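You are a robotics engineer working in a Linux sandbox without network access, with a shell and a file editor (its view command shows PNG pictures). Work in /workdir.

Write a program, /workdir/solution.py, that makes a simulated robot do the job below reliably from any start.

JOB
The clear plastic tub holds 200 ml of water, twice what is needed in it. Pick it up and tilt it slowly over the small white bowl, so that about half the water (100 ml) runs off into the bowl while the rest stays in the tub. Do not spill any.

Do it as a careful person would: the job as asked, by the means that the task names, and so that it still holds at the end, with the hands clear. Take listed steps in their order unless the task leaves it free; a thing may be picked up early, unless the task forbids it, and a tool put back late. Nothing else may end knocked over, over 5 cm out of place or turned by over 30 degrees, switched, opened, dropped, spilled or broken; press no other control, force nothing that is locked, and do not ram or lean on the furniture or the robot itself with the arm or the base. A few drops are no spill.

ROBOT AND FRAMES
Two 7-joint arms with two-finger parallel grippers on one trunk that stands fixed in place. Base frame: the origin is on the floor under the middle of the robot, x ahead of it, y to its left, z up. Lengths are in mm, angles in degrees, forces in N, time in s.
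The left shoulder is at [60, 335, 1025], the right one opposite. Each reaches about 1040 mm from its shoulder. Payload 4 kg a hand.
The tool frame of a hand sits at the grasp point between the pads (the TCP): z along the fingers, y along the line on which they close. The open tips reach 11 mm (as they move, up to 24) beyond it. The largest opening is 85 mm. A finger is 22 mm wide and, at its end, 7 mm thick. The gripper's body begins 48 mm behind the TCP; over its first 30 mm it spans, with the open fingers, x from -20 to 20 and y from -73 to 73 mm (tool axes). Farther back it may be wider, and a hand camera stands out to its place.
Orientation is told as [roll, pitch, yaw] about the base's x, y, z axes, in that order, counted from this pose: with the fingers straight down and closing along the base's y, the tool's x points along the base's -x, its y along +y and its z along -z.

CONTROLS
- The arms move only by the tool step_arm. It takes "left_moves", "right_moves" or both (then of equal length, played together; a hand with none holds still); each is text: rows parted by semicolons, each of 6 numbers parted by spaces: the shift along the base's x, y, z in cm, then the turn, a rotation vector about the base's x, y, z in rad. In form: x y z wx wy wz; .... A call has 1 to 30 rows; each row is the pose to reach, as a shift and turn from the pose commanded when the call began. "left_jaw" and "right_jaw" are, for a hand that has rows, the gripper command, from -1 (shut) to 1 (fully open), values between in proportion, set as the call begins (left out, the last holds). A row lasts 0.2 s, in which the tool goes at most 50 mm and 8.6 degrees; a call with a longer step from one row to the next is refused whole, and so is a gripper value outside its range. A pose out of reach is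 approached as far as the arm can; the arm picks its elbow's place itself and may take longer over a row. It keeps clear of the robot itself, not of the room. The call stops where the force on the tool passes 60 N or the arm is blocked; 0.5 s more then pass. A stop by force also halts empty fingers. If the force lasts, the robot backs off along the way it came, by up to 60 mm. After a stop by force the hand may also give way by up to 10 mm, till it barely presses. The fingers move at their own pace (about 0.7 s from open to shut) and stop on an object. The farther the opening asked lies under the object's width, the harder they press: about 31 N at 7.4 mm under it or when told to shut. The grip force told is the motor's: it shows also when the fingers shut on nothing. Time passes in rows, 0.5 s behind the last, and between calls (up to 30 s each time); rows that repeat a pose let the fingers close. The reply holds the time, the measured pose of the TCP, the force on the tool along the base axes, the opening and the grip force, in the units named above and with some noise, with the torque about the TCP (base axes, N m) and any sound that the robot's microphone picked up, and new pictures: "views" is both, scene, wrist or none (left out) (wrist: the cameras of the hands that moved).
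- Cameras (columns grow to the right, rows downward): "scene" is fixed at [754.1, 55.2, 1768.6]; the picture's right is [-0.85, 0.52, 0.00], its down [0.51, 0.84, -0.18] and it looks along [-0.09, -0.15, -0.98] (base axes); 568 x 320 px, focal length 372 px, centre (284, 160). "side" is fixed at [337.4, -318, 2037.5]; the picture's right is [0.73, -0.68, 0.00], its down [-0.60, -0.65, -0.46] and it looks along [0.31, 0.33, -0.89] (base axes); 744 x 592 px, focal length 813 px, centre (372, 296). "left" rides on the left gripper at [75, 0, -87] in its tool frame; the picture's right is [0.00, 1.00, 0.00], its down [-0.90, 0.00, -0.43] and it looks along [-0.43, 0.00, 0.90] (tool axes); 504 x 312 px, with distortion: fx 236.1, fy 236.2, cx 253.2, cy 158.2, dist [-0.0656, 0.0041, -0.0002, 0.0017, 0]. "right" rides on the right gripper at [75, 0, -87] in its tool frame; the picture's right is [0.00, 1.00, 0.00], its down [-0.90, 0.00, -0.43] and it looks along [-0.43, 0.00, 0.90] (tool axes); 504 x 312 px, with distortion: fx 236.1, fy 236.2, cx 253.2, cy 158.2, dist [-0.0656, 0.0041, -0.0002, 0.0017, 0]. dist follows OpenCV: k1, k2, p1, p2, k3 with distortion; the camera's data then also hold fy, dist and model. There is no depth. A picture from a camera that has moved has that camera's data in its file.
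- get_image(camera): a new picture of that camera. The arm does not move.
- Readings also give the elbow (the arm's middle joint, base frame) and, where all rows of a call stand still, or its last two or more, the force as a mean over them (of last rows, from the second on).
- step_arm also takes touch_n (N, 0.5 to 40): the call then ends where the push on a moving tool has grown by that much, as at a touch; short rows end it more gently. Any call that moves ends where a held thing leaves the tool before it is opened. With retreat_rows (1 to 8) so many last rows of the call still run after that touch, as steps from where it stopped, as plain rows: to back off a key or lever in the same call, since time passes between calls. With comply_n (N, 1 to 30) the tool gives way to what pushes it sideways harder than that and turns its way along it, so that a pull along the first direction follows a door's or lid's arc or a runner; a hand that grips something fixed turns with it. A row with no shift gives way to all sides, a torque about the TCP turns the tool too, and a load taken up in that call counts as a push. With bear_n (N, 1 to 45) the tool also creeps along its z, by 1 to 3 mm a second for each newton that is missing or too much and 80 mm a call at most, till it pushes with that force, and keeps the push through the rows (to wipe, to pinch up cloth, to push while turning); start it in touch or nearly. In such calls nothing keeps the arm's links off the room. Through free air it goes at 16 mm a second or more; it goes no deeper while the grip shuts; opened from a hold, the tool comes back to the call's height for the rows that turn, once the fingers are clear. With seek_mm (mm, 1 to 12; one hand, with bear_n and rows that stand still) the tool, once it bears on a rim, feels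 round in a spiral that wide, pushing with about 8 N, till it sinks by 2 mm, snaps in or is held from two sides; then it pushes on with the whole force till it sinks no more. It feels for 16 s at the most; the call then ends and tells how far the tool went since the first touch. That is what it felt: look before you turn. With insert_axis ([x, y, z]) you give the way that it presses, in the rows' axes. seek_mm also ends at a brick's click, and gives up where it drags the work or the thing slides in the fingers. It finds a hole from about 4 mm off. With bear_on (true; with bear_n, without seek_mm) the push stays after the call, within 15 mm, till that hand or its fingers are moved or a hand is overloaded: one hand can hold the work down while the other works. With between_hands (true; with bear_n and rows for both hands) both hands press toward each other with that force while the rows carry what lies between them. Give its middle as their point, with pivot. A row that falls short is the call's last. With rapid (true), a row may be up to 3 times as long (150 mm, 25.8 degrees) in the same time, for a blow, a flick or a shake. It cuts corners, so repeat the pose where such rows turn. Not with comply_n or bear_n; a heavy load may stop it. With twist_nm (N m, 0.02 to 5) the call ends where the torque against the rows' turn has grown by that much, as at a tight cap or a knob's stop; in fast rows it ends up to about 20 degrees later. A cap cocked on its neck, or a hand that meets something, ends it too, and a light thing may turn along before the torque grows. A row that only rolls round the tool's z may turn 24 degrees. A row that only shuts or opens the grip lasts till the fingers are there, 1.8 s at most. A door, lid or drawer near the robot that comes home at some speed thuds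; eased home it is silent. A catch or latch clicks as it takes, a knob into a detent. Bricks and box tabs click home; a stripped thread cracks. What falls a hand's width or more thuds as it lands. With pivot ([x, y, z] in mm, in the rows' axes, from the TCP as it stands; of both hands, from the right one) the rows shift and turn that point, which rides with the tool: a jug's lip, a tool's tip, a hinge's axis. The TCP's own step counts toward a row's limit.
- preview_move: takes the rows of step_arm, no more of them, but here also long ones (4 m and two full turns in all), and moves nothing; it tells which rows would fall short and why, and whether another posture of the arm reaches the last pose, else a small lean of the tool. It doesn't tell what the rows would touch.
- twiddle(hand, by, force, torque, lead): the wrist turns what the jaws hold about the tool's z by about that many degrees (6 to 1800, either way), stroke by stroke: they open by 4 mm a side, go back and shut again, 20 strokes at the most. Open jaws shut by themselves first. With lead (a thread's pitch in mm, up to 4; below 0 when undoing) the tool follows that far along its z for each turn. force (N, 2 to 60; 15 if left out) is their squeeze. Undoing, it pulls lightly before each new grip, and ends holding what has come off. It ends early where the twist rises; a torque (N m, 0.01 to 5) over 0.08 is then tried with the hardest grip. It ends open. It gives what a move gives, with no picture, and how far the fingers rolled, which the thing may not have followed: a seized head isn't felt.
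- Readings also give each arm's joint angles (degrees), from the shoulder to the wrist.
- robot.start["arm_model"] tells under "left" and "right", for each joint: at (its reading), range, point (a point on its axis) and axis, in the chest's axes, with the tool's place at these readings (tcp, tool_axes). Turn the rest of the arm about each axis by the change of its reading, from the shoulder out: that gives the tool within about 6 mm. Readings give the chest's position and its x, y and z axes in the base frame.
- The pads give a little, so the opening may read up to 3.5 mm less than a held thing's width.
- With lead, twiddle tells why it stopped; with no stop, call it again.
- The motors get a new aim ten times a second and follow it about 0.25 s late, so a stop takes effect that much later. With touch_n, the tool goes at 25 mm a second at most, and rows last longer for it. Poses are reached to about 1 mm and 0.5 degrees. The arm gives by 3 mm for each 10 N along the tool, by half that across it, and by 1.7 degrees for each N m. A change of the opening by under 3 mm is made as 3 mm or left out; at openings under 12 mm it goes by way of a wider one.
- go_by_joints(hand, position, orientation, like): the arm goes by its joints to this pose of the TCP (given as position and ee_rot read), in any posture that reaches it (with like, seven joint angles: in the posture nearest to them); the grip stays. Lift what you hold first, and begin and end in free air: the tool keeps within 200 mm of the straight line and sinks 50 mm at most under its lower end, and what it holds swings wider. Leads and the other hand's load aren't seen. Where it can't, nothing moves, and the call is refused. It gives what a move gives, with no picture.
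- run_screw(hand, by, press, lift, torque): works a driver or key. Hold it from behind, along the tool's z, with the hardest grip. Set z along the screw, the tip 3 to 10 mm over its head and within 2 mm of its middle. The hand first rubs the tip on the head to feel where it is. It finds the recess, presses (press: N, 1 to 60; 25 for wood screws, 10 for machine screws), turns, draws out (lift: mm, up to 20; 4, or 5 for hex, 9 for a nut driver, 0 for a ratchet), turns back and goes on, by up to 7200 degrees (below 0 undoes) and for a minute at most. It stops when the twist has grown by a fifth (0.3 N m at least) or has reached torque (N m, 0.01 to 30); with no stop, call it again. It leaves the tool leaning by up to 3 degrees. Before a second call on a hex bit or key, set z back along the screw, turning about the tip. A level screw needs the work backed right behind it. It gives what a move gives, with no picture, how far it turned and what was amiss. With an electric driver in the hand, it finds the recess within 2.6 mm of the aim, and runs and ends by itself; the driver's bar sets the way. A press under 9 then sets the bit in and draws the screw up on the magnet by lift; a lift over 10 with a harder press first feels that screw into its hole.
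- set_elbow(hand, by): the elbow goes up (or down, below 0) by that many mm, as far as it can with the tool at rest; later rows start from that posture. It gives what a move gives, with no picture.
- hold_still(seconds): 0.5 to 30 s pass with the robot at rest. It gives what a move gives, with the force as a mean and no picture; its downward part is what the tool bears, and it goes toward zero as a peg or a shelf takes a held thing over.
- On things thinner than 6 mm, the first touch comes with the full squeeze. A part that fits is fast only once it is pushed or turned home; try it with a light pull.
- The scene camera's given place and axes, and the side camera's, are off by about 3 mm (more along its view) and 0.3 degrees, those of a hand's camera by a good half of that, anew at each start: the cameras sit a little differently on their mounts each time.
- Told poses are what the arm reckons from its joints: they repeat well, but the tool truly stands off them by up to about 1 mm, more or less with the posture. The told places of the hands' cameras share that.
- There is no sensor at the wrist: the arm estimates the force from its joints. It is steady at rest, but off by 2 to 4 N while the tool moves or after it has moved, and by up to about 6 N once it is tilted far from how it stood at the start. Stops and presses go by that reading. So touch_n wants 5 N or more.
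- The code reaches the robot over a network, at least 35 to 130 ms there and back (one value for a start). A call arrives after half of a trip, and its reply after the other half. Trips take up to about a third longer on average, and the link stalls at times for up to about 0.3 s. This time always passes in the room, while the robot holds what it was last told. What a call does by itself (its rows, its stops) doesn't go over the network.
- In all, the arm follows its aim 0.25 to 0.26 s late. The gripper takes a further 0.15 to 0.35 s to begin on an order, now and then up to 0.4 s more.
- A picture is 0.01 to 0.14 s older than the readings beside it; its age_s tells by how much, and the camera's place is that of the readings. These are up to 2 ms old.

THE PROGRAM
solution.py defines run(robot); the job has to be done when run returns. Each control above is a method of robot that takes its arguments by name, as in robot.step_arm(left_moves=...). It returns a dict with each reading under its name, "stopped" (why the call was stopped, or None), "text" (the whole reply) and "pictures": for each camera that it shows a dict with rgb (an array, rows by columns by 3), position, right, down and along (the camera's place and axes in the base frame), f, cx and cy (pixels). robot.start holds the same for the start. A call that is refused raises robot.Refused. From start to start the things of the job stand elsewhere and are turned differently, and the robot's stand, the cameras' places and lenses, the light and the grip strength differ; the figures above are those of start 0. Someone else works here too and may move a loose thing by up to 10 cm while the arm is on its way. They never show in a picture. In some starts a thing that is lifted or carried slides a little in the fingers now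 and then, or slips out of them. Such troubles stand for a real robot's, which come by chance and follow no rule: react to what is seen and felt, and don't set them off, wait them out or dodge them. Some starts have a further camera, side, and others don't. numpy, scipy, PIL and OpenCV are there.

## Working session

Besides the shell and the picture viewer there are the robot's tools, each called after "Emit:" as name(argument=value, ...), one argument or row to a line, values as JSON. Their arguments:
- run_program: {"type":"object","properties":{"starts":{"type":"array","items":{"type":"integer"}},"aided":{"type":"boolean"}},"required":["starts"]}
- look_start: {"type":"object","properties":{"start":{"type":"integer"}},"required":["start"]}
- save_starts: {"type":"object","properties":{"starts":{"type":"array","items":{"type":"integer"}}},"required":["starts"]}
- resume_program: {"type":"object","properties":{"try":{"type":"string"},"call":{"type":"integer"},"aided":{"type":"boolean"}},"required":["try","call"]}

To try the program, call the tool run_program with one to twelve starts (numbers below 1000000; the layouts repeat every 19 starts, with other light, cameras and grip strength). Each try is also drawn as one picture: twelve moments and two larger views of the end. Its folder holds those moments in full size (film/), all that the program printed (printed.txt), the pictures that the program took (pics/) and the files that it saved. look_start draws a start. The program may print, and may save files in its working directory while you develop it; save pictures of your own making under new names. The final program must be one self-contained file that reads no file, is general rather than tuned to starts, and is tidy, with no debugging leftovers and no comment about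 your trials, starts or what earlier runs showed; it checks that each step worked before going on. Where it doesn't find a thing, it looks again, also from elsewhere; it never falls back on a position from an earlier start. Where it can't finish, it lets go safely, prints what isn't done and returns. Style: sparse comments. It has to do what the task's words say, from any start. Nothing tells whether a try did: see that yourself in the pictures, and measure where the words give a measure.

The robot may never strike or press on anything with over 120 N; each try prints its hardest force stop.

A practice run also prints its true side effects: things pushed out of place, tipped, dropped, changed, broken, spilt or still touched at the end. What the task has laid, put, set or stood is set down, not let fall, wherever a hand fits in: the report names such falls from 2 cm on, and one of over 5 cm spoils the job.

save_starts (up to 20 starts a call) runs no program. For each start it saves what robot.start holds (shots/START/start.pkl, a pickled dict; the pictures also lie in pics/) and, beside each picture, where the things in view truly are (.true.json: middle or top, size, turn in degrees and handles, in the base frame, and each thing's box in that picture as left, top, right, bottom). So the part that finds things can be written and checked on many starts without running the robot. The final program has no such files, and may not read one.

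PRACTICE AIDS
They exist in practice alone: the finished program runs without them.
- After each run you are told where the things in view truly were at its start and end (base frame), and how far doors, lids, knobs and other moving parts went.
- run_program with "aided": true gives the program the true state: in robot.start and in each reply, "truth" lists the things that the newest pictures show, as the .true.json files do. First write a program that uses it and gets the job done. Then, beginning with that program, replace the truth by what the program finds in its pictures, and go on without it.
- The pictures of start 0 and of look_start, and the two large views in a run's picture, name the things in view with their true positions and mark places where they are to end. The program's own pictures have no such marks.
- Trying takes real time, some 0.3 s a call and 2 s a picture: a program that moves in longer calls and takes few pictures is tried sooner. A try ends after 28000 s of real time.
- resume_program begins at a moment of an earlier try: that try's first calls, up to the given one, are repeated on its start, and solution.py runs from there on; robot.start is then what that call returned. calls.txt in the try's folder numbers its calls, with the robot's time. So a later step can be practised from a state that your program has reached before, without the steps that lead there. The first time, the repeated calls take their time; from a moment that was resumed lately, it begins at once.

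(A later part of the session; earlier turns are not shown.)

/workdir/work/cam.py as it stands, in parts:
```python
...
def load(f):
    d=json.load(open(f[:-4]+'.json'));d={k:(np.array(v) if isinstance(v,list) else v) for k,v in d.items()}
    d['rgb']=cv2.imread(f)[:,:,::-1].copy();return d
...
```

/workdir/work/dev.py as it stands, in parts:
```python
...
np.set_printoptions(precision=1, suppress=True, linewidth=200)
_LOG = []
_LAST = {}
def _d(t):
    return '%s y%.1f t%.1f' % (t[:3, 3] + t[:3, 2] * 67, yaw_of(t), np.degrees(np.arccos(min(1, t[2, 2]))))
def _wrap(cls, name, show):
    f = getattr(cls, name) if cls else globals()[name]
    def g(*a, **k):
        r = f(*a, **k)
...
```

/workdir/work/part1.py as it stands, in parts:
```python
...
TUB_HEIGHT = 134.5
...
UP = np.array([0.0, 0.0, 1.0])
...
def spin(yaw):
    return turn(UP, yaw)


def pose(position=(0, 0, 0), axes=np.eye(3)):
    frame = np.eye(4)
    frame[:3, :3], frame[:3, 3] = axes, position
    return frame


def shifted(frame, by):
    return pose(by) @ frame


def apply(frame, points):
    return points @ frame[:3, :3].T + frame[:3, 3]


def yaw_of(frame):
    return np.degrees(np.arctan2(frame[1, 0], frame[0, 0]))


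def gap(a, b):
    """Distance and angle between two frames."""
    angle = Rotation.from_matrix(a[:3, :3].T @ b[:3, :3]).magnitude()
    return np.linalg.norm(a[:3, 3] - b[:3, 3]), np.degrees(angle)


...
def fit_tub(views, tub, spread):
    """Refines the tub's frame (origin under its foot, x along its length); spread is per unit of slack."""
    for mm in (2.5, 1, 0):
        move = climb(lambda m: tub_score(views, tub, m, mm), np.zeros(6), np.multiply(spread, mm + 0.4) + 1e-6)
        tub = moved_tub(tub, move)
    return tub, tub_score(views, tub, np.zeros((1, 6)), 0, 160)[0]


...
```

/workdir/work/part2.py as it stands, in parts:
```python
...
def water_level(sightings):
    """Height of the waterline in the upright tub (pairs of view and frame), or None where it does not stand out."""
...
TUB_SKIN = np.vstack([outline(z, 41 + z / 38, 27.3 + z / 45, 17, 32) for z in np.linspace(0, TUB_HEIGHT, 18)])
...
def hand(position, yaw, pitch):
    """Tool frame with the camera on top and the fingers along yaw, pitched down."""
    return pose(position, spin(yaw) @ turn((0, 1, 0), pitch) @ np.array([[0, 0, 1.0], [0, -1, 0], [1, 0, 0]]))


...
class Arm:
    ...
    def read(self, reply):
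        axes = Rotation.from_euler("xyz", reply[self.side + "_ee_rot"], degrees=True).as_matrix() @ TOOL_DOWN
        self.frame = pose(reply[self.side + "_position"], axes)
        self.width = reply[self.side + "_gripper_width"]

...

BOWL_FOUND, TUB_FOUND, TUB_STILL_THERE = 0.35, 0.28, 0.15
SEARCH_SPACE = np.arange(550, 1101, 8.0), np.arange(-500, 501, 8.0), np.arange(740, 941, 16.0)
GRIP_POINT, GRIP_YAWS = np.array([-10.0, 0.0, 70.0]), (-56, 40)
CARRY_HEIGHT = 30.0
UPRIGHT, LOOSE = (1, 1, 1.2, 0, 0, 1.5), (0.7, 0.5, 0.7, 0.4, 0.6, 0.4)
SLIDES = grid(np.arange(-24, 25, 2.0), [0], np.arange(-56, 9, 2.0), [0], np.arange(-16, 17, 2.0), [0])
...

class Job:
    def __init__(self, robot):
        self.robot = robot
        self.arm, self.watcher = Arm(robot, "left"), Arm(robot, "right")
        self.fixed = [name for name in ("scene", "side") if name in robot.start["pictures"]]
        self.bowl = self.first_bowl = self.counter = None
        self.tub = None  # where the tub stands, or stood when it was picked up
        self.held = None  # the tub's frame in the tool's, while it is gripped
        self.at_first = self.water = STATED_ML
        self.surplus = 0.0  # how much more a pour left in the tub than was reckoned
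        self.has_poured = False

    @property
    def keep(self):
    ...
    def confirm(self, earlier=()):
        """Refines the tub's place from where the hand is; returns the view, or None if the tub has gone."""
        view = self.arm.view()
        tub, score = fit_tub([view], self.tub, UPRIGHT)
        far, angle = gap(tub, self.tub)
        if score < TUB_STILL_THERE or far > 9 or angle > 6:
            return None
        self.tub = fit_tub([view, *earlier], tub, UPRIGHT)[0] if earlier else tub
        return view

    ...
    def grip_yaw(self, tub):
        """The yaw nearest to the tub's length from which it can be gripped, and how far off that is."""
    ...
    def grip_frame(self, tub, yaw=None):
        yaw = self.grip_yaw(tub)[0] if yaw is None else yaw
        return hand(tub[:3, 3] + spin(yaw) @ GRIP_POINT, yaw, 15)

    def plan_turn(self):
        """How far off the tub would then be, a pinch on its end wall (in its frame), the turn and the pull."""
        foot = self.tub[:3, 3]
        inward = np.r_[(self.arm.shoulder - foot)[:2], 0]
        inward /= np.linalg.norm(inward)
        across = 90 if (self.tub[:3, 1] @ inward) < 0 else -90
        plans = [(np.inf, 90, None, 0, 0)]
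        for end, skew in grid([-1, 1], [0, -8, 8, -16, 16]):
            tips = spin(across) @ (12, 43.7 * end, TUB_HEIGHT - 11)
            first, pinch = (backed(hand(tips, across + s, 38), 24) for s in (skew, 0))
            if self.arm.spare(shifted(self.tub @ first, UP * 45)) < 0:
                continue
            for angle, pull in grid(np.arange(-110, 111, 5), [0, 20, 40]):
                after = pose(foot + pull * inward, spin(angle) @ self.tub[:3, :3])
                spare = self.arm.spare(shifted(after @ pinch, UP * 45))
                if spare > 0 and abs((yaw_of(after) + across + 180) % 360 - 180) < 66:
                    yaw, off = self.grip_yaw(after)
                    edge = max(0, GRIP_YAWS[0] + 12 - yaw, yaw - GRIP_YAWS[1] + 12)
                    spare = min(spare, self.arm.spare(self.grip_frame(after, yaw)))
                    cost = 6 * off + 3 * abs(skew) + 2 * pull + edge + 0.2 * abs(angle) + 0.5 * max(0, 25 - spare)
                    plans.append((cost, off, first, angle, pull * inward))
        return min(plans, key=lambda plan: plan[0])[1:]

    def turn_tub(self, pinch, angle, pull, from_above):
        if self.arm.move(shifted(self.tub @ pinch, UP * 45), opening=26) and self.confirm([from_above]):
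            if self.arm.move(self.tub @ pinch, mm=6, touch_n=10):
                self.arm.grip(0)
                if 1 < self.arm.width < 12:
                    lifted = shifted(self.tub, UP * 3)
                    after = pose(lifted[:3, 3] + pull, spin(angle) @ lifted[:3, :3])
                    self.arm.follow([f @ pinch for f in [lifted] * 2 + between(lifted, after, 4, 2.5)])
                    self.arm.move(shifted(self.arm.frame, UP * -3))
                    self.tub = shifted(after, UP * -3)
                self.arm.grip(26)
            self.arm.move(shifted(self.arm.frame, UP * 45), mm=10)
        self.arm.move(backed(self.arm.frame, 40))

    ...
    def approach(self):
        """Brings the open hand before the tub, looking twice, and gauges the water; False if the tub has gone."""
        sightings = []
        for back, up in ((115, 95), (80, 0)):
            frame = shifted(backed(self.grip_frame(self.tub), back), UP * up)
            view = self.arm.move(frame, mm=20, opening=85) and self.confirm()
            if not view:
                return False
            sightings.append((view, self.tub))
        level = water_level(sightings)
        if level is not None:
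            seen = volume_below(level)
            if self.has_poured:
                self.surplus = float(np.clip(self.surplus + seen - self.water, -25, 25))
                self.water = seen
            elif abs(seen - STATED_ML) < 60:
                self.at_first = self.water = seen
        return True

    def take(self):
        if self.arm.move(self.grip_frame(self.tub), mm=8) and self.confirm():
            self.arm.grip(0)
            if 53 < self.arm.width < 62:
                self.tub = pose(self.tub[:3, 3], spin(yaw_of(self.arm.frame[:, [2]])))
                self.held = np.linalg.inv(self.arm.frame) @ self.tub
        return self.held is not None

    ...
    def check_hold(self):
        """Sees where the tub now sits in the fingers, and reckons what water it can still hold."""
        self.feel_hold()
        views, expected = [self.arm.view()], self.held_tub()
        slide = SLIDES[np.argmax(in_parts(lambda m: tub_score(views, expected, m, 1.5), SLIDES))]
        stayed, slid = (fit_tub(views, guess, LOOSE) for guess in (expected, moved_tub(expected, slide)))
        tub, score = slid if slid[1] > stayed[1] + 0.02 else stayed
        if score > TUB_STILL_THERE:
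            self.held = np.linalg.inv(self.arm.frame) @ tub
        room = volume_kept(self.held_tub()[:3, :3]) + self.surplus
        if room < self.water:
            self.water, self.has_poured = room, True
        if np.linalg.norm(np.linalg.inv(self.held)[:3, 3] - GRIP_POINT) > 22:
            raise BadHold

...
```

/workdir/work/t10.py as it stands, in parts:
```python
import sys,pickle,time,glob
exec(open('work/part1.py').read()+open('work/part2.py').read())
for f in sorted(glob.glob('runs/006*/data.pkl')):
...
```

```bash
cd /workdir && python3 - <<'E'
s=open('work/part2.py').read()
def rep(a,b):
    global s
    assert s.count(a)==1,(s.count(a),a)
    s=s.replace(a,b)
rep("BOWL_FOUND, TUB_FOUND, TUB_STILL_THERE = 0.35, 0.28, 0.15","BOWL_FOUND, TUB_FOUND, TUB_IN_HAND = 0.35, 0.28, 0.15")
rep("UPRIGHT, LOOSE = (1, 1, 1.2, 0, 0, 1.5), (0.7, 0.5, 0.7, 0.4, 0.6, 0.4)","UPRIGHT, LEANING, LOOSE = (1, 1, 1.2, 0, 0, 1.5), (1.5, 1.5, 1.2, 1.5, 1.5, 1.5), (0.7, 0.5, 0.7, 0.4, 0.6, 0.4)")
rep("        self.has_poured = False\n","        self.has_poured = False\n        self.least_score = 0.22  # of the tub from close by; eased each time that it is missed\n")
rep('''        tub, score = fit_tub([view], self.tub, UPRIGHT)
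        far, angle = gap(tub, self.tub)
        if score < TUB_STILL_THERE or far > 9 or angle > 6:
            return None
''','''        upright, leaning = (fit_tub([view], self.tub, spread) for spread in (UPRIGHT, LEANING))
        tub, score = leaning if leaning[1] > max(upright[1] + 0.1, 0.37) else upright
        far, angle = gap(*(frame @ pose(UP * TUB_HEIGHT) for frame in (tub, self.tub)))
        if score < self.least_score or far > 10 or angle > 12:
            self.least_score *= 0.88
            return None
''')
rep("return hand(tub[:3, 3] + spin(yaw) @ GRIP_POINT, yaw, 15)","return hand(plumb(tub)[:3, 3] + spin(yaw) @ GRIP_POINT, yaw, 15)")
rep('''class Job:
''','''def plumb(tub):
    """The tub set upright about the height where it is gripped."""
    return pose(apply(tub, UP * GRIP_POINT) - UP * GRIP_POINT, spin(yaw_of(tub)))


class Job:
''')
rep('''    def plan_turn(self):
        """How far off the tub would then be, a pinch on its end wall (in its frame), the turn and the pull."""
''','''    def turned(self, angle):
        """The tub after this turn, kept off the counter's rim: within the depth that it and the bowl take up now."""
        tub = pose(self.tub[:3, 3], spin(angle) @ self.tub[:3, :3])
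        flat = np.r_[apply(self.tub, TUB_SKIN)[:, 0], self.bowl[0] - 45, self.bowl[0] + 45]
        needed = apply(tub, TUB_SKIN)[:, 0]
        least, most = flat.min() + 3 - needed.min(), flat.max() - 3 - needed.max()
        return shifted(tub, (np.clip(0, least, most) if least < most else (least + most) / 2, 0, 0))

    def plan_turn(self):
        """How far out of line the tub would end, a pinch on its end wall (in its frame), the turn and the shift."""
''')
rep('''                after = pose(foot + pull * inward, spin(angle) @ self.tub[:3, :3])
''','''                after = shifted(self.turned(angle), pull * inward)
''')
rep("plans.append((cost, off, first, angle, pull * inward))","plans.append((cost, off, first, angle, after[:3, 3] - foot))")
rep("def turn_tub(self, pinch, angle, pull, from_above):","def turn_tub(self, pinch, angle, shift, from_above):")
rep("pose(lifted[:3, 3] + pull, spin","pose(lifted[:3, 3] + shift, spin")
rep("level = water_level(sightings)\n","level = water_level(sightings) if self.tub[2, 2] > 0.999 else None\n")
rep("self.tub = pose(self.tub[:3, 3], spin(yaw_of(self.arm.frame[:, [2]])))","self.tub = pose(plumb(self.tub)[:3, 3], spin(yaw_of(self.arm.frame[:, [2]])))")
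rep("if score > TUB_STILL_THERE:","if score > TUB_IN_HAND:")
open('work/part2.py','w').write(s)
d=open('work/dev.py').read()
d=d.replace("_LOG = []\n","_LOG = []\nimport builtins\n_OUT = open('dev.txt', 'w')\ndef print(*a, **k):\n    builtins.print(*a, file=_OUT, flush=True)\n    if str(a[0]).startswith(('Done', 'Not')): builtins.print(*a)\n")
open('work/dev.py','w').write(d)
E
cat > work/t11.py <<'E'
import sys,pickle,time,glob,json
exec(open('work/part1.py').read()+open('work/part2.py').read())
np.set_printoptions(precision=0,suppress=True)
class R: pass
for s in range(19):
    r=R(); r.start=pickle.load(open(f'shots/{s}/start.pkl','rb')); j=Job(r)
    d=json.load(open(sorted(glob.glob(f'shots/{s}/pics/*scene.true.json'))[0])); d=d if isinstance(d,list) else d.get('things',d); o={t['name']:t for t in d}
    t=o['food tub']; j.tub=pose((*t['centre'][:2],800),spin(t['yaw'])); j.bowl=np.r_[o['small bowl']['centre'][:2],841]
    y,off=j.grip_yaw(j.tub); t0=time.time()
    p=j.plan_turn() if off>4 else None
    print(s,t['centre'][:2],j.bowl[:2],'peg',o.get('cup peg',{}).get('centre',[0,0])[:2],'yaw %.0f off %d'%(y,off), p and (p[0],p[1][:3,3],int(p[2]),p[3][:2],'%.1fs'%(time.time()-t0)))
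E
python3 work/t11.py; cat work/part1.py work/part2.py work/dev.py > solution.py
```

```text
0 [861.0, 96.0] [ 809. -137.] peg [0, 0] yaw 40 off 19 (0, array([ 44.,  -7., 138.]), -30, array([-8.,  0.]), '0.2s')
1 [879.0, 89.0] [888. -36.] peg [0, 0] yaw -7 off 0 None
2 [810.0, 78.0] [832. -84.] peg [0, 0] yaw 40 off 9 (0, array([ 44.,  -7., 138.]), -20, array([5., 0.]), '0.2s')
3 [782.0, 56.0] [841. -90.] peg [0, 0] yaw -56 off 44 (0, array([-44.,   7., 138.]), -55, array([16.,  0.]), '0.2s')
4 [888.0, 163.0] [853.  10.] peg [0, 0] yaw 0 off 0 None
5 [846.0, 63.0] [855. -90.] peg [0, 0] yaw 20 off 0 None
6 [872.0, 68.0] [942. -93.] peg [0, 0] yaw -56 off 41 (0, array([-44.,   7., 138.]), -55, array([17.,  0.]), '0.2s')
7 [847.0, 104.0] [819. -63.] peg [0, 0] yaw -31 off 0 None
8 [908.0, 158.0] [918. -38.] peg [0, 0] yaw 38 off 0 None
9 [920.0, 141.0] [867. -78.] peg [0, 0] yaw 36 off 36 (0, array([ 44.,  -7., 138.]), -40, array([-12.,   0.]), '0.2s')
10 [841.0, 128.0] [904. -27.] peg [0, 0] yaw -56 off 28 (0, array([ 44.,   7., 138.]), 35, array([15.,  0.]), '0.2s')
11 [912.0, 154.0] [885. -71.] peg [0, 0] yaw -8 off 0 None
12 [814.0, 142.0] [844.  -7.] peg [0, 0] yaw -56 off 14 (0, array([-44.,  -7., 138.]), 25, array([10.,  0.]), '0.2s')
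13 [849.0, 141.0] [910. -44.] peg [0, 0] yaw 40 off 36 (0, array([ 44.,  -7., 138.]), -50, array([14.,  0.]), '0.2s')
14 [833.0, 148.0] [867. -84.] peg [0, 0] yaw -56 off 32 (0, array([-44.,  -7., 138.]), 45, array([17.,  0.]), '0.2s')
15 [867.0, 28.0] [ 883. -135.] peg [0, 0] yaw -45 off 0 None
16 [870.0, 193.0] [901.   5.] peg [0, 0] yaw -56 off 19 (0, array([-44.,  -7., 138.]), 30, array([12.,  0.]), '0.2s')
17 [910.0, 124.0] [884. -45.] peg [0, 0] yaw 36 off 22 (0, array([-44.,   7., 138.]), -30, array([-8.,  0.]), '0.2s')
18 [859.0, 208.0] [842. -24.] peg [0, 0] yaw -11 off 0 None
```

Emit:
run_program(
  starts=[6,41,48,50,51,52,54,40,53,56,42,45],
  aided=true,
)

```text
start 6: the program ran to its end; ended at 145 s after 73 calls; force stops 0; side effects: none; picture: runs/010_start6/film.png
truly, at the start (base frame, mm): food tub middle [872.0, 68.0, 867.0], turned 83.0 degrees; small bowl middle [942.0, -93.0, 821.0], turned -5.0 degrees
truly, at the end (base frame, mm): food tub middle [889.0, 68.0, 867.0], turned 28.0 degrees; small bowl middle [942.0, -93.0, 821.0], turned -5.0 degrees; cup peg middle [1042.0, 148.0, 886.0], turned -90.0 degrees; heater spout middle [1220.0, -267.0, 940.0], turned to 0.0 degrees (shut 0.0, open 16.0); deep plate middle [1161.0, -45.0, 941.0], turned -86.0 degrees; vacuum flask middle [1123.0, 160.0, 967.0], turned 153.0 degrees; flask cap middle [1130.0, 103.0, 849.0], turned -90.0 degrees; hot water lever middle [1232.0, -202.0, 1171.0], turned to 0.0 degrees (shut 0.0, open 80.0)
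truly, parts that move: heater spout turns from 0 (shut) to 16 (open) degrees: 0 at the start, 0 to 0 on the way, 0 at the end; hot water lever turns from 0 (shut) to 80 (open) degrees: 0 at the start, 0 to 0 on the way, 0 at the end; top sink drawer slides from 0 (shut) to 340 (open) mm: 0 at the start, 0 to 0 on the way, 0 at the end; drip tray spout turns from -30 (shut) to 30 (open) degrees: -0 at the start, -0 to -0 on the way, -0 at the end; water temperature dial turns from -55 (shut) to 55 (open) degrees: -15 at the start, -15 to -15 on the way, -15 at the end; right burner knob turns from 0 (shut) to 150 (open) degrees: 0 at the start, 0 to 0 on the way, 0 at the end; middle sink drawer slides from 0 (shut) to 340 (open) mm: 0 at the start, 0 to 0 on the way, 0 at the end
Done. About 108 ml were poured and 90 ml are in the tub.

start 41: the program ran to its end; ended at 145 s after 75 calls; force stops 0; side effects: none; picture: runs/010_start41/film.png
truly, at the start (base frame, mm): food tub middle [782.0, 56.0, 867.0], turned 80.0 degrees; small bowl middle [841.0, -90.0, 821.0], turned -175.0 degrees
truly, at the end (base frame, mm): food tub middle [794.0, 55.0, 867.0], turned 25.0 degrees; small bowl middle [841.0, -90.0, 821.0], turned -175.0 degrees; cup peg middle [942.0, 148.0, 886.0], turned -90.0 degrees; heater spout middle [1120.0, -267.0, 940.0], turned to 0.0 degrees (shut 0.0, open 16.0); deep plate middle [1061.0, -45.0, 941.0], turned -86.0 degrees; vacuum flask middle [1023.0, 160.0, 967.0], turned 153.0 degrees; drip tray spout middle [1052.0, -159.0, 805.0], turned to -0.0 degrees (shut -30.0, open 30.0); hot water lever middle [1132.0, -202.0, 1171.0], turned to 0.0 degrees (shut 0.0, open 80.0); flask cap middle [1030.0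, 103.0, 849.0], turned -90.0 degrees
truly, parts that move: heater spout turns from 0 (shut) to 16 (open) degrees: 0 at the start, 0 to 0 on the way, 0 at the end; drip tray spout turns from -30 (shut) to 30 (open) degrees: -0 at the start, -0 to -0 on the way, -0 at the end; hot water lever turns from 0 (shut) to 80 (open) degrees: 0 at the start, 0 to 0 on the way, 0 at the end; water temperature dial turns from -55 (shut) to 55 (open) degrees: -15 at the start, -15 to -15 on the way, -15 at the end; top sink drawer slides from 0 (shut) to 340 (open) mm: 0 at the start, 0 to 0 on the way, 0 at the end; right burner knob turns from 0 (shut) to 150 (open) degrees: 0 at the start, 0 to 0 on the way, 0 at the end; middle sink drawer slides from 0 (shut) to 340 (open) mm: 0 at the start, 0 to 0 on the way, 0 at the end
Done. About 101 ml were poured and 103 ml are in the tub.

start 48: the program ran to its end; ended at 136 s after 71 calls; force stops 0; side effects: none; picture: runs/010_start48/film.png
truly, at the start (base frame, mm): food tub middle [841.0, 128.0, 867.0], turned 96.0 degrees; small bowl middle [904.0, -27.0, 821.0], turned 173.0 degrees
truly, at the end (base frame, mm): food tub middle [859.0, 124.0, 867.0], turned 130.0 degrees; small bowl middle [904.0, -27.0, 821.0], turned 173.0 degrees; cup peg middle [992.0, 148.0, 886.0], turned -90.0 degrees; vacuum flask middle [1073.0, 159.0, 967.0], turned 153.0 degrees; deep plate middle [1111.0, -45.0, 941.0], turned -86.0 degrees; flask cap middle [1080.0, 103.0, 849.0], turned -90.0 degrees; right burner knob middle [804.0, 311.0, 625.0], turned to 0.0 degrees (shut 0.0, open 150.0); heater spout middle [1170.0, -267.0, 940.0], turned to 0.0 degrees (shut 0.0, open 16.0); drip tray spout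 middle [1102.0, -160.0, 805.0], turned to -0.0 degrees (shut -30.0, open 30.0); hot water lever middle [1182.0, -202.0, 1171.0], turned to 0.0 degrees (shut 0.0, open 80.0); deep plate middle [1150.0, -44.0, 943.0], turned -87.0 degrees
truly, parts that move: heater spout turns from 0 (shut) to 16 (open) degrees: 0 at the start, 0 to 0 on the way, 0 at the end; hot water lever turns from 0 (shut) to 80 (open) degrees: 0 at the start, 0 to 0 on the way, 0 at the end; drip tray spout turns from -30 (shut) to 30 (open) degrees: -0 at the start, -0 to -0 on the way, -0 at the end; top sink drawer slides from 0 (shut) to 340 (open) mm: 0 at the start, 0 to 0 on the way, 0 at the end; right burner knob turns from 0 (shut) to 150 (open) degrees: 0 at the start, 0 to 0 on the way, 0 at the end; middle sink drawer slides from 0 (shut) to 340 (open) mm: 0 at the start, 0 to 0 on the way, 0 at the end
Done. About 98 ml were poured and 106 ml are in the tub.

start 50: the program ran to its end; ended at 139 s after 71 calls; force stops 0; side effects: none; picture: runs/010_start50/film.png
truly, at the start (base frame, mm): food tub middle [814.0, 142.0, 867.0], turned -70.0 degrees; small bowl middle [844.0, -7.0, 821.0], turned 102.0 degrees
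truly, at the end (base frame, mm): food tub middle [824.0, 145.0, 867.0], turned -43.0 degrees; small bowl middle [844.0, -7.0, 821.0], turned 102.0 degrees; cup peg middle [942.0, 148.0, 886.0], turned -90.0 degrees; vacuum flask middle [1023.0, 159.0, 967.0], turned 153.0 degrees; deep plate middle [1061.0, -45.0, 941.0], turned -86.0 degrees; right burner knob middle [754.0, 311.0, 625.0], turned to 0.0 degrees (shut 0.0, open 150.0); flask cap middle [1030.0, 103.0, 849.0], turned -90.0 degrees; drip tray spout middle [1052.0, -160.0, 805.0], turned to -0.0 degrees (shut -30.0, open 30.0); heater spout middle [1120.0, -267.0, 940.0], turned to 0.0 degrees (shut 0.0, open 16.0); deep plate middle [1100.0, -44.0, 943.0], turned -87.0 degrees; hot water lever middle [1132.0, -202.0, 1171.0], turned to 0.0 degrees (shut 0.0, open 80.0); water temperature dial middle [1137.0, -92.0, 1160.0], turned to -15.0 degrees (shut -55.0, open 55.0)
truly, parts that move: drip tray spout turns from -30 (shut) to 30 (open) degrees: -0 at the start, -0 to -0 on the way, -0 at the end; heater spout turns from 0 (shut) to 16 (open) degrees: 0 at the start, 0 to 0 on the way, 0 at the end; hot water lever turns from 0 (shut) to 80 (open) degrees: 0 at the start, 0 to 0 on the way, 0 at the end; water temperature dial turns from -55 (shut) to 55 (open) degrees: -15 at the start, -15 to -15 on the way, -15 at the end; top sink drawer slides from 0 (shut) to 340 (open) mm: 0 at the start, 0 to 0 on the way, 0 at the end; right burner knob turns from 0 (shut) to 150 (open) degrees: 0 at the start, 0 to 0 on the way, 0 at the end
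Done. About 103 ml were poured and 97 ml are in the tub.

start 51: the program ran to its end; ended at 149 s after 71 calls; force stops 0; side effects: none; picture: runs/010_start51/film.png
truly, at the start (base frame, mm): food tub middle [849.0, 141.0, 867.0], turned -104.0 degrees; small bowl middle [910.0, -44.0, 821.0], turned -169.0 degrees
truly, at the end (base frame, mm): food tub middle [859.0, 141.0, 867.0], turned -152.0 degrees; small bowl middle [910.0, -44.0, 821.0], turned -169.0 degrees; cup peg middle [992.0, 148.0, 886.0], turned -90.0 degrees; vacuum flask middle [1073.0, 159.0, 967.0], turned 153.0 degrees; deep plate middle [1111.0, -45.0, 941.0], turned -86.0 degrees; heater spout middle [1170.0, -267.0, 940.0], turned to 0.0 degrees (shut 0.0, open 16.0); drip tray spout middle [1102.0, -160.0, 805.0], turned to -0.0 degrees (shut -30.0, open 30.0); flask cap middle [1080.0, 103.0, 849.0], turned -90.0 degrees; hot water lever middle [1182.0, -202.0, 1171.0], turned to 0.0 degrees (shut 0.0, open 80.0); deep plate middle [1150.0, -44.0, 943.0], turned -87.0 degrees; dish rack middle [1120.0, 32.0, 903.0], turned -90.0 degrees; top sink drawer middle [964.0, 30.0, 666.0], slid to 0.0 (shut 0.0, open 340.0); water temperature dial middle [1187.0, -92.0, 1160.0], turned to -15.0 degrees (shut -55.0, open 55.0)
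truly, parts that move: heater spout turns from 0 (shut) to 16 (open) degrees: 0 at the start, 0 to 0 on the way, 0 at the end; drip tray spout turns from -30 (shut) to 30 (open) degrees: -0 at the start, -0 to -0 on the way, -0 at the end; hot water lever turns from 0 (shut) to 80 (open) degrees: 0 at the start, 0 to 0 on the way, 0 at the end; water temperature dial turns from -55 (shut) to 55 (open) degrees: -15 at the start, -15 to -15 on the way, -15 at the end; right burner knob turns from 0 (shut) to 150 (open) degrees: 0 at the start, 0 to 0 on the way, 0 at the end; top sink drawer slides from 0 (shut) to 340 (open) mm: 0 at the start, 0 to 0 on the way, 0 at the end; middle sink drawer slides from 0 (shut) to 340 (open) mm: 0 at the start, 0 to 0 on the way, 0 at the end
Done. About 104 ml were poured and 96 ml are in the tub.

start 52: the program ran to its end; ended at 182 s after 95 calls; force stops 0; side effects: none; picture: runs/010_start52/film.png
truly, at the start (base frame, mm): food tub middle [833.0, 148.0, 867.0], turned -88.0 degrees; small bowl middle [867.0, -84.0, 821.0], turned 180.0 degrees
truly, at the end (base frame, mm): food tub middle [835.0, 52.0, 867.0], turned -26.0 degrees; small bowl middle [867.0, -84.0, 821.0], turned 180.0 degrees; cup peg middle [992.0, 148.0, 886.0], turned -90.0 degrees; vacuum flask middle [1073.0, 160.0, 967.0], turned 153.0 degrees; flask cap middle [1080.0, 103.0, 849.0], turned -90.0 degrees; heater spout middle [1170.0, -267.0, 940.0], turned to 0.0 degrees (shut 0.0, open 16.0)
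truly, parts that move: heater spout turns from 0 (shut) to 16 (open) degrees: 0 at the start, 0 to 0 on the way, 0 at the end; right burner knob turns from 0 (shut) to 150 (open) degrees: 0 at the start, 0 to 0 on the way, 0 at the end; top sink drawer slides from 0 (shut) to 340 (open) mm: 0 at the start, 0 to 0 on the way, 0 at the end; drip tray spout turns from -30 (shut) to 30 (open) degrees: -0 at the start, -0 to -0 on the way, -0 at the end; middle sink drawer slides from 0 (shut) to 340 (open) mm: 0 at the start, 0 to 0 on the way, 0 at the end; water temperature dial turns from -55 (shut) to 55 (open) degrees: -15 at the start, -15 to -15 on the way, -15 at the end
Done. About 102 ml were poured and 96 ml are in the tub.

start 54: the program ran to its end; ended at 134 s after 71 calls; force stops 0; side effects: none; picture: runs/010_start54/film.png
truly, at the start (base frame, mm): food tub middle [870.0, 193.0, 867.0], turned -75.0 degrees; small bowl middle [901.0, 5.0, 821.0], turned 105.0 degrees
truly, at the end (base frame, mm): food tub middle [883.0, 199.0, 867.0], turned -40.0 degrees; small bowl middle [901.0, 5.0, 821.0], turned 105.0 degrees; cup peg middle [992.0, 198.0, 886.0], turned -90.0 degrees; vacuum flask middle [1073.0, 209.0, 967.0], turned 153.0 degrees; deep plate middle [1111.0, 5.0, 941.0], turned -86.0 degrees; flask cap middle [1080.0, 153.0, 849.0], turned -90.0 degrees; heater spout middle [1170.0, -217.0, 940.0], turned to 0.0 degrees (shut 0.0, open 16.0); right burner knob middle [804.0, 361.0, 625.0], turned to 0.0 degrees (shut 0.0, open 150.0); drip tray spout middle [1102.0, -110.0, 805.0], turned to -0.0 degrees (shut -30.0, open 30.0); hot water lever middle [1182.0, -152.0, 1171.0], turned to 0.0 degrees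 (shut 0.0, open 80.0); deep plate middle [1150.0, 6.0, 943.0], turned -87.0 degrees
truly, parts that move: heater spout turns from 0 (shut) to 16 (open) degrees: 0 at the start, 0 to 0 on the way, 0 at the end; drip tray spout turns from -30 (shut) to 30 (open) degrees: -0 at the start, -0 to -0 on the way, -0 at the end; hot water lever turns from 0 (shut) to 80 (open) degrees: 0 at the start, 0 to 0 on the way, 0 at the end; top sink drawer slides from 0 (shut) to 340 (open) mm: 0 at the start, 0 to 0 on the way, 0 at the end; right burner knob turns from 0 (shut) to 150 (open) degrees: 0 at the start, 0 to 0 on the way, 0 at the end; water temperature dial turns from -55 (shut) to 55 (open) degrees: -15 at the start, -15 to -15 on the way, -15 at the end
Done. About 107 ml were poured and 95 ml are in the tub.

start 40: the program ran to its end; ended at 194 s after 97 calls; force stops 0; side effects: none; picture: runs/010_start40/film.png
truly, at the start (base frame, mm): food tub middle [810.0, 78.0, 867.0], turned -131.0 degrees; small bowl middle [832.0, -84.0, 821.0], turned -92.0 degrees
truly, at the end (base frame, mm): food tub middle [811.0, 77.0, 867.0], turned -152.0 degrees; small bowl middle [832.0, -84.0, 821.0], turned -92.0 degrees; cup peg middle [942.0, 148.0, 886.0], turned -90.0 degrees; vacuum flask middle [1023.0, 160.0, 967.0], turned 153.0 degrees; deep plate middle [1061.0, -45.0, 941.0], turned -86.0 degrees; flask cap middle [1030.0, 103.0, 849.0], turned -90.0 degrees; heater spout middle [1120.0, -267.0, 940.0], turned to 0.0 degrees (shut 0.0, open 16.0); dish rack middle [1070.0, 32.0, 903.0], turned -90.0 degrees; top sink drawer middle [914.0, 30.0, 666.0], slid to 0.0 (shut 0.0, open 340.0); deep plate middle [1100.0,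 -44.0, 943.0], turned -87.0 degrees; drip tray spout middle [1052.0, -159.0, 805.0], turned to -0.0 degrees (shut -30.0, open 30.0)
truly, parts that move: heater spout turns from 0 (shut) to 16 (open) degrees: 0 at the start, 0 to 0 on the way, 0 at the end; drip tray spout turns from -30 (shut) to 30 (open) degrees: -0 at the start, -0 to -0 on the way, -0 at the end; top sink drawer slides from 0 (shut) to 340 (open) mm: 0 at the start, 0 to 0 on the way, 0 at the end; right burner knob turns from 0 (shut) to 150 (open) degrees: 0 at the start, 0 to 0 on the way, 0 at the end; middle sink drawer slides from 0 (shut) to 340 (open) mm: 0 at the start, 0 to 0 on the way, 0 at the end
Done. About 103 ml were poured and 97 ml are in the tub.

start 53: the program ran to its end; ended at 118 s after 59 calls; force stops 0; side effects: none; picture: runs/010_start53/film.png
truly, at the start (base frame, mm): food tub middle [867.0, 28.0, 867.0], turned -45.0 degrees; small bowl middle [883.0, -135.0, 821.0], turned -30.0 degrees
truly, at the end (base frame, mm): food tub middle [866.0, 29.0, 867.0], turned -46.0 degrees; small bowl middle [883.0, -135.0, 821.0], turned -30.0 degrees; cup peg middle [992.0, 98.0, 886.0], turned -90.0 degrees; vacuum flask middle [1073.0, 109.0, 967.0], turned 153.0 degrees; flask cap middle [1080.0, 53.0, 849.0], turned -90.0 degrees; right burner knob middle [804.0, 261.0, 625.0], turned to 0.0 degrees (shut 0.0, open 150.0); heater spout middle [1170.0, -317.0, 940.0], turned to 0.0 degrees (shut 0.0, open 16.0); dish rack middle [1120.0, -18.0, 903.0], turned -90.0 degrees; deep plate middle [1111.0, -95.0, 941.0], turned -86.0 degrees; drip tray spout middle [1102.0, -210.0, 805.0], turned to -0.0 degrees (shut -30.0, open 30.0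)
truly, parts that move: heater spout turns from 0 (shut) to 16 (open) degrees: 0 at the start, 0 to 0 on the way, 0 at the end; drip tray spout turns from -30 (shut) to 30 (open) degrees: -0 at the start, -0 to -0 on the way, -0 at the end; top sink drawer slides from 0 (shut) to 340 (open) mm: 0 at the start, 0 to 0 on the way, 0 at the end; right burner knob turns from 0 (shut) to 150 (open) degrees: 0 at the start, 0 to 0 on the way, 0 at the end; middle sink drawer slides from 0 (shut) to 340 (open) mm: 0 at the start, 0 to 0 on the way, 0 at the end
Done. About 104 ml were poured and 96 ml are in the tub.

start 56: the program ran to its end; ended at 115 s after 59 calls; force stops 0; side effects: none; picture: runs/010_start56/film.png
truly, at the start (base frame, mm): food tub middle [859.0, 208.0, 867.0], turned -11.0 degrees; small bowl middle [842.0, -24.0, 821.0], turned 92.0 degrees
truly, at the end (base frame, mm): food tub middle [865.0, 208.0, 867.0], turned -12.0 degrees; small bowl middle [842.0, -24.0, 821.0], turned 92.0 degrees; cup peg middle [992.0, 198.0, 886.0], turned -90.0 degrees; vacuum flask middle [1073.0, 209.0, 967.0], turned 153.0 degrees; right burner knob middle [804.0, 361.0, 625.0], turned to 0.0 degrees (shut 0.0, open 150.0); flask cap middle [1080.0, 153.0, 849.0], turned -90.0 degrees
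truly, parts that move: right burner knob turns from 0 (shut) to 150 (open) degrees: 0 at the start, 0 to 0 on the way, 0 at the end; top sink drawer slides from 0 (shut) to 340 (open) mm: 0 at the start, 0 to 0 on the way, 0 at the end; drip tray spout turns from -30 (shut) to 30 (open) degrees: -0 at the start, -0 to -0 on the way, -0 at the end
Done. About 101 ml were poured and 97 ml are in the tub.

start 42: the program ran to its end; ended at 201 s after 109 calls; force stops 0; side effects: none; picture: runs/010_start42/film.png
truly, at the start (base frame, mm): food tub middle [888.0, 163.0, 867.0], turned -180.0 degrees; small bowl middle [853.0, 10.0, 821.0], turned -164.0 degrees
truly, at the end (base frame, mm): food tub middle [891.0, 162.0, 867.0], turned 180.0 degrees; small bowl middle [853.0, 10.0, 821.0], turned -164.0 degrees; cup peg middle [992.0, 148.0, 886.0], turned -90.0 degrees; vacuum flask middle [1073.0, 159.0, 967.0], turned 153.0 degrees; flask cap middle [1080.0, 103.0, 849.0], turned -90.0 degrees; deep plate middle [1111.0, -45.0, 941.0], turned -86.0 degrees; right burner knob middle [804.0, 311.0, 625.0], turned to 0.0 degrees (shut 0.0, open 150.0); dish rack middle [1120.0, 32.0, 903.0], turned -90.0 degrees; drip tray spout middle [1102.0, -160.0, 805.0], turned to -0.0 degrees (shut -30.0, open 30.0)
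truly, parts that move: drip tray spout turns from -30 (shut) to 30 (open) degrees: -0 at the start, -0 to -0 on the way, -0 at the end; right burner knob turns from 0 (shut) to 150 (open) degrees: 0 at the start, 0 to 0 on the way, 0 at the end; top sink drawer slides from 0 (shut) to 340 (open) mm: 0 at the start, 0 to 0 on the way, 0 at the end; middle sink drawer slides from 0 (shut) to 340 (open) mm: 0 at the start, 0 to 0 on the way, 0 at the end
Done. About 111 ml were poured and 87 ml are in the tub.

start 45: the program ran to its end; ended at 114 s after 59 calls; force stops 0; side effects: none; picture: runs/010_start45/film.png
truly, at the start (base frame, mm): food tub middle [847.0, 104.0, 867.0], turned -31.0 degrees; small bowl middle [819.0, -63.0, 821.0], turned 53.0 degrees
truly, at the end (base frame, mm): food tub middle [847.0, 104.0, 867.0], turned -31.0 degrees; small bowl middle [819.0, -63.0, 821.0], turned 53.0 degrees; cup peg middle [942.0, 148.0, 886.0], turned -90.0 degrees; vacuum flask middle [1023.0, 159.0, 967.0], turned 153.0 degrees; flask cap middle [1030.0, 103.0, 849.0], turned -90.0 degrees; right burner knob middle [754.0, 311.0, 625.0], turned to 0.0 degrees (shut 0.0, open 150.0); dish rack middle [1070.0, 32.0, 903.0], turned -90.0 degrees; deep plate middle [1061.0, -45.0, 941.0], turned -86.0 degrees; heater spout middle [1120.0, -267.0, 940.0], turned to 0.0 degrees (shut 0.0, open 16.0); top sink drawer middle [914.0, 30.0, 666.0], slid to 0.0 (shut 0.0, open 340.0); drip tray spout middle [1052.0, -160.0, 805.0], turned to -0.0 degrees (shut -30.0, open 30.0); drip tray middle [1060.0, 30.0, 817.0], turned -90.0 degrees
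truly, parts that move: heater spout turns from 0 (shut) to 16 (open) degrees: 0 at the start, 0 to 0 on the way, 0 at the end; drip tray spout turns from -30 (shut) to 30 (open) degrees: -0 at the start, -0 to -0 on the way, -0 at the end; top sink drawer slides from 0 (shut) to 340 (open) mm: 0 at the start, 0 to 0 on the way, 0 at the end; right burner knob turns from 0 (shut) to 150 (open) degrees: 0 at the start, 0 to 0 on the way, 0 at the end; middle sink drawer slides from 0 (shut) to 340 (open) mm: 0 at the start, 0 to 0 on the way, 0 at the end
Done. About 107 ml were poured and 88 ml are in the tub.
```

```bash
cd /workdir; cp work/part2.py work/part2_v2.py
f(){ grep -v "search_bowl\|free_place\|pouring_yaw" runs/010_start$1/dev.txt | sed 's/  */ /g; s/\.0,/,/g; s/\.0\]/]/g' | cut -c1-140; }
echo == 52; f 52 | head -16; echo == 42; f 42 | grep -v "confirm" ; echo == 40; f 40 | grep "hold\|!!\|level\|grip" | head -12
```

```text
== 52
 13.7 search_tub: [835.4 149.1 866.8] y-88.1 t0.0 0.48 TRUE [833, 148, 867] y-88.0 t0
 20.7 search_tub: [835.1 149.5 866.8] y-88.4 t0.0 0.44 TRUE [833, 148, 867] y-88.0 t0
 20.7 plan_turn: (0, array([-43.7, -6.9, 138.3]), np.int64(45), array([17.6, 0. , 0. ]))
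 24.1 confirm: [835.7 149.2 865.2] y-88.1 t0.0 sc0.38 TRUE [833, 148, 867] y-88.0 t0
 30.0 grip: (0, 6.3)
 39.3 grip: (26, 26.0)
 46.7 search_tub: [853.6 151.6 866.8] y-41.1 t0.0 0.58 TRUE [851, 150, 867] y-41.0 t0
 51.5 confirm: [854.5 149.5 866.5] y-40.0 t0.0 sc0.36 TRUE [851, 150, 867] y-41.0 t0
 54.3 confirm: [854.4 149.1 866.6] y-41.2 t0.0 sc0.35 TRUE [851, 150, 867] y-41.0 t0
 54.3 water_level: 51.0 199
 57.9 confirm: [854.3 149.1 867.1] y-41.2 t0.0 sc0.40 TRUE [851, 150, 867] y-41.0 t0
 60.9 grip: (0, 57.5)
 63.5 hold: [855.7 150.4 896.8] y-40.8 t0.3 sc0.37 in [-10.6 -1.5 69.3] [ 0.5 -0.2 -0.4] w57.5 ml199 TRUE [853, 151, 897] y-41.0 t0
 69.2 hold: [837.6 52.2 867.7] y-25.8 t1.1 sc0.41 in [-10.4 -1.7 100.2] [-0.2 -0.2 0.8] w59.2 ml199 TRUE [834, 52, 868] y-26.0 t1
 74.6 grip: (85, 85.3)
 81.9 search_tub: [836.9 53.1 866.8] y-25.5 t0.0 0.51 TRUE [835, 52, 867] y-25.0 t0
== 42
 13.3 search_tub: [887.6 163.9 864.5] y-0.4 t0.0 0.42 TRUE [888, 163, 867] y-180.0 t0
 20.0 search_tub: [887.5 164.2 864.5] y0.6 t0.0 0.54 TRUE [888, 163, 867] y-180.0 t0
 26.8 water_level: 50.75 198
 33.1 grip: (0, 57.5)
 36.0 hold: [890.6 163.8 865.2] y0.1 t0.4 sc0.58 in [-10.8 -0.8 98.7] [ 0. -0.3 -0.4] w58.8 ml198 TRUE [890, 163, 867] y-180.0 t0
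 41.3 grip: (85, 85.3)
 48.5 search_tub: [889.4 163.7 864.5] y0.5 t0.0 0.54 TRUE [890, 162, 867] y-180.0 t0
 55.2 water_level: 50.75 198
 61.4 grip: (0, 57.5)
 64.0 hold: [890.4 163.4 876.8] y0.1 t0.3 sc0.50 in [-10.1 -0.7 87.6] [-0.3 -0.3 0.2] w58.4 ml198 TRUE [891, 162, 879] y-180.0 t0
 70.0 hold: [825.7 143.1 891. ] y-25.1 t1.6 sc0.40 in [-9.2 -0.6 91.5] [-0.1 1.1 -0.2] w58.4 ml198 TRUE [826, 142, 893] y155.0 t2
 75.8 hold: [827.4 116.9 905. ] y-21.2 t29.1 sc0.43 in [-9.4 -0.5 91.5] [ 0.1 0.9 -0.6] w58.4 ml198 TRUE [827, 115, 907] y159.0 t30
 81.1 hold: [829.6 99.1 895.6] y-11.7 t59.2 sc0.46 in [-9.8 -1. 92. ] [-0. 1. -0.1] w58.4 ml198 TRUE [829, 96, 897] y168.0 t59
 88.7 hold: [890. 163.2 896.2] y0.2 t0.5 sc0.49 in [-9.2 -0.4 91.2] [-0.1 1. -0.4] w58.4 ml198 TRUE [890, 162, 898] y-180.0 t0
 95.5 grip: (85, 85.3)
103.0 search_tub: [890.4 163.2 864.5] y0.3 t0.0 0.54 TRUE [891, 162, 867] y-180.0 t0
109.6 water_level: 50.75 198
116.2 grip: (0, 57.5)
118.6 hold: [891. 164. 895.3] y0.2 t0.4 sc0.46 in [-8.6 -0.7 69.4] [ 0.4 -0.3 -0.5] w57.5 ml198 TRUE [891, 163, 897] y-180.0 t0
124.0 hold: [824.3 142.8 892.1] y-25.0 t1.6 sc0.40 in [-7.9 -0.4 71.8] [-0.1 1.3 -0.4] w57.5 ml198 TRUE [824, 142, 894] y155.0 t2
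130.0 hold: [828.2 117.4 905.9] y-22.0 t29.5 sc0.42 in [-8.1 -0.9 71.9] [ 0.1 1.5 -0.4] w57.5 ml198 TRUE [828, 116, 908] y158.0 t30
135.4 hold: [828.9 98.8 896. ] y-11.5 t59.0 sc0.37 in [-7.9 -0.8 72. ] [ 0.5 1.3 -0.1] w57.5 ml198 TRUE [829, 96, 896] y168.0 t59
145.3 hold: [829.8 96.9 886.7] y-6.6 t69.3 sc0.36 in [-8.1 -0.6 72.3] [ 0.2 1.5 -0.4] w57.5 ml162 TRUE [830, 94, 887] y173.0 t69
149.5 hold: [829. 96.1 888.8] y-4.5 t73.0 sc0.36 in [-8.2 -0.6 72.1] [-0.6 1.5 -0.2] w57.5 ml116 TRUE [829, 94, 889] y176.0 t73
156.2 hold: [829.5 94.9 888.8] y-4.0 t74.2 sc0.36 in [-8.1 -0.4 71.7] [-0.4 1.5 -0.6] w57.5 ml103 TRUE [830, 93, 889] y176.0 t75
161.6 hold: [830. 96.5 889.9] y-3.6 t75.2 sc0.34 in [-8.3 -1.1 72.3] [ 0.9 1.5 -0.1] w57.5 ml93 TRUE [829, 94, 890] y176.0 t75
170.6 hold: [824.9 142.1 896.3] y-25.6 t0.6 sc0.40 in [-8.2 -0.5 71.8] [-0.1 1.3 -0.3] w57.5 ml93 TRUE [825, 141, 898] y154.0 t0
174.7 hold: [890.4 163.6 894.6] y-0.5 t0.1 sc0.47 in [-8.1 -1.1 72. ] [-0.1 1.5 -0.1] w57.5 ml93 TRUE [891, 162, 897] y180.0 t0
181.2 grip: (85, 84.8)
188.2 search_tub: [890.8 163.6 864.5] y-0.2 t0.0 0.55 TRUE [891, 162, 867] y180.0 t0
194.3 water_level: 23.75 87
196.3 grip: (85, 84.8)
Done. About 111 ml were poured and 87 ml are in the tub.
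== 40
 29.1 grip: (0, 5.9)
 35.1 grip: (26, 26.0)
 48.8 water_level: 51.25 200
 55.3 grip: (0, 57.7)
 57.9 hold: [816. 73.6 877.3] y28.8 t0.1 sc0.53 in [-12.3 1. 89.5] [ 0.2 -0.1 0.4] w58.5 ml200 TRUE [815, 74, 878] y-151.0 t0
 65.8 hold: [804.5 48.3 892.6] y-24.8 t1.5 sc0.38 in [-11.4 0.8 94. ] [-0.1 1.3 -0.6] w58.8 ml200 TRUE [804, 50, 893] y155.0 t1
 73.2 hold: [812.9 75.7 896.4] y28.3 t0.7 sc0.54 in [-11.5 0.8 94. ] [-0. 1.3 -0.2] w58.8 ml200 TRUE [811, 76, 897] y-152.0 t1
 76.3 hold: [813.1 74. 897.1] y28.8 t0.1 sc0.53 in [-11.1 0.2 93.9] [ 0.1 1.3 -0.2] w58.8 ml200 TRUE [812, 74, 898] y-151.0 t0
 83.2 grip: (85, 85.1)
 99.7 water_level: 51.25 200
106.3 grip: (0, 57.7)
108.7 hold: [813.5 73.7 896.4] y28.5 t0.3 sc0.47 in [-9.9 0.2 70.8] [0.4 0.3 0. ] w57.7 ml200 TRUE [812, 74, 897] y-152.0 t0
```

```bash
cd /workdir && for s in 6 45 48 54; do echo == $s; grep "hold\|level\|!!" runs/010_start$s/dev.txt | sed 's/  */ /g; s/TRUE.*\] y[-0-9.]*/T/' | grep -v " t[0-5]\.\| t[0-5][0-9]\." | cut -c1-140; done; grep -h '!!' runs/010*/dev.txt | cut -c1-200
```

```text
== 6
 50.9 water_level: 50.75 198
 88.5 hold: [944.2 -1.6 892.2] y-26.3 t69.3 sc0.34 in [-10.5 -1.6 70.4] [ 0.7 0.2 -0.6] w57.6 ml166 T t69
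 92.8 hold: [943.8 -3.7 893. ] y-25.2 t72.6 sc0.35 in [-10.4 -1.6 70.3] [ 0.5 0.2 -0.7] w57.6 ml121 T t73
 99.4 hold: [944.2 -3.3 894. ] y-23.7 t74.8 sc0.35 in [-10.2 -1.6 70. ] [-0.1 0.2 -0.5] w57.6 ml95 T t75
138.2 water_level: 24.5 90
== 45
 25.9 water_level: 50.0 195
 60.6 hold: [793.3 24.8 890.7] y-5.5 t70.1 sc0.32 in [-8.5 0.7 69.5] [ 0.3 -0.7 0.1] w57.4 ml155 T t70
 64.9 hold: [792.1 23.2 889.8] y-5.4 t72.1 sc0.33 in [-8. 1.7 69. ] [-1.5 -0.5 -0.4] w57.4 ml126 T t72
 72.1 hold: [794.2 23.2 892.4] y-2.9 t76.1 sc0.30 in [-9. 0. 69.7] [ 1.3 -0.6 0.5] w57.4 ml85 T t75
107.2 water_level: 24.0 88
== 48
 49.2 water_level: 52.0 204
 83.2 hold: [880.4 59. 890.8] y-7.1 t68.6 sc0.30 in [-11. 1.1 69.6] [-1.3 0. 0.2] w57.7 ml171 T t69
 87.4 hold: [882.2 58.6 893.6] y-4.5 t73.2 sc0.31 in [-11. 0.4 70.1] [0.3 0.2 0.6] w57.7 ml116 T t73
 94.1 hold: [880.1 56.9 892.9] y-3.5 t74.1 sc0.32 in [-10.8 0.1 69.8] [-0.3 0.1 0.5] w57.7 ml103 T t74
129.4 water_level: 28.25 106
== 54
 49.3 water_level: 51.75 202
 83.8 hold: [876.4 88.2 894.6] y-7.3 t68.9 sc0.32 in [-11.3 -1.4 70. ] [-0. 0.3 -0.7] w57.9 ml168 T t70
 88.2 hold: [876.5 86.7 891.7] y-5.1 t72.5 sc0.32 in [-11.2 -1.2 69.6] [-0.9 0.2 -0.7] w57.9 ml120 T t73
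 94.8 hold: [877.1 87.6 892.5] y-3.7 t74.5 sc0.33 in [-11.2 -1.7 69.9] [-0.8 0.2 -0.7] w57.9 ml99 T t75
127.7 water_level: 25.75 95
```

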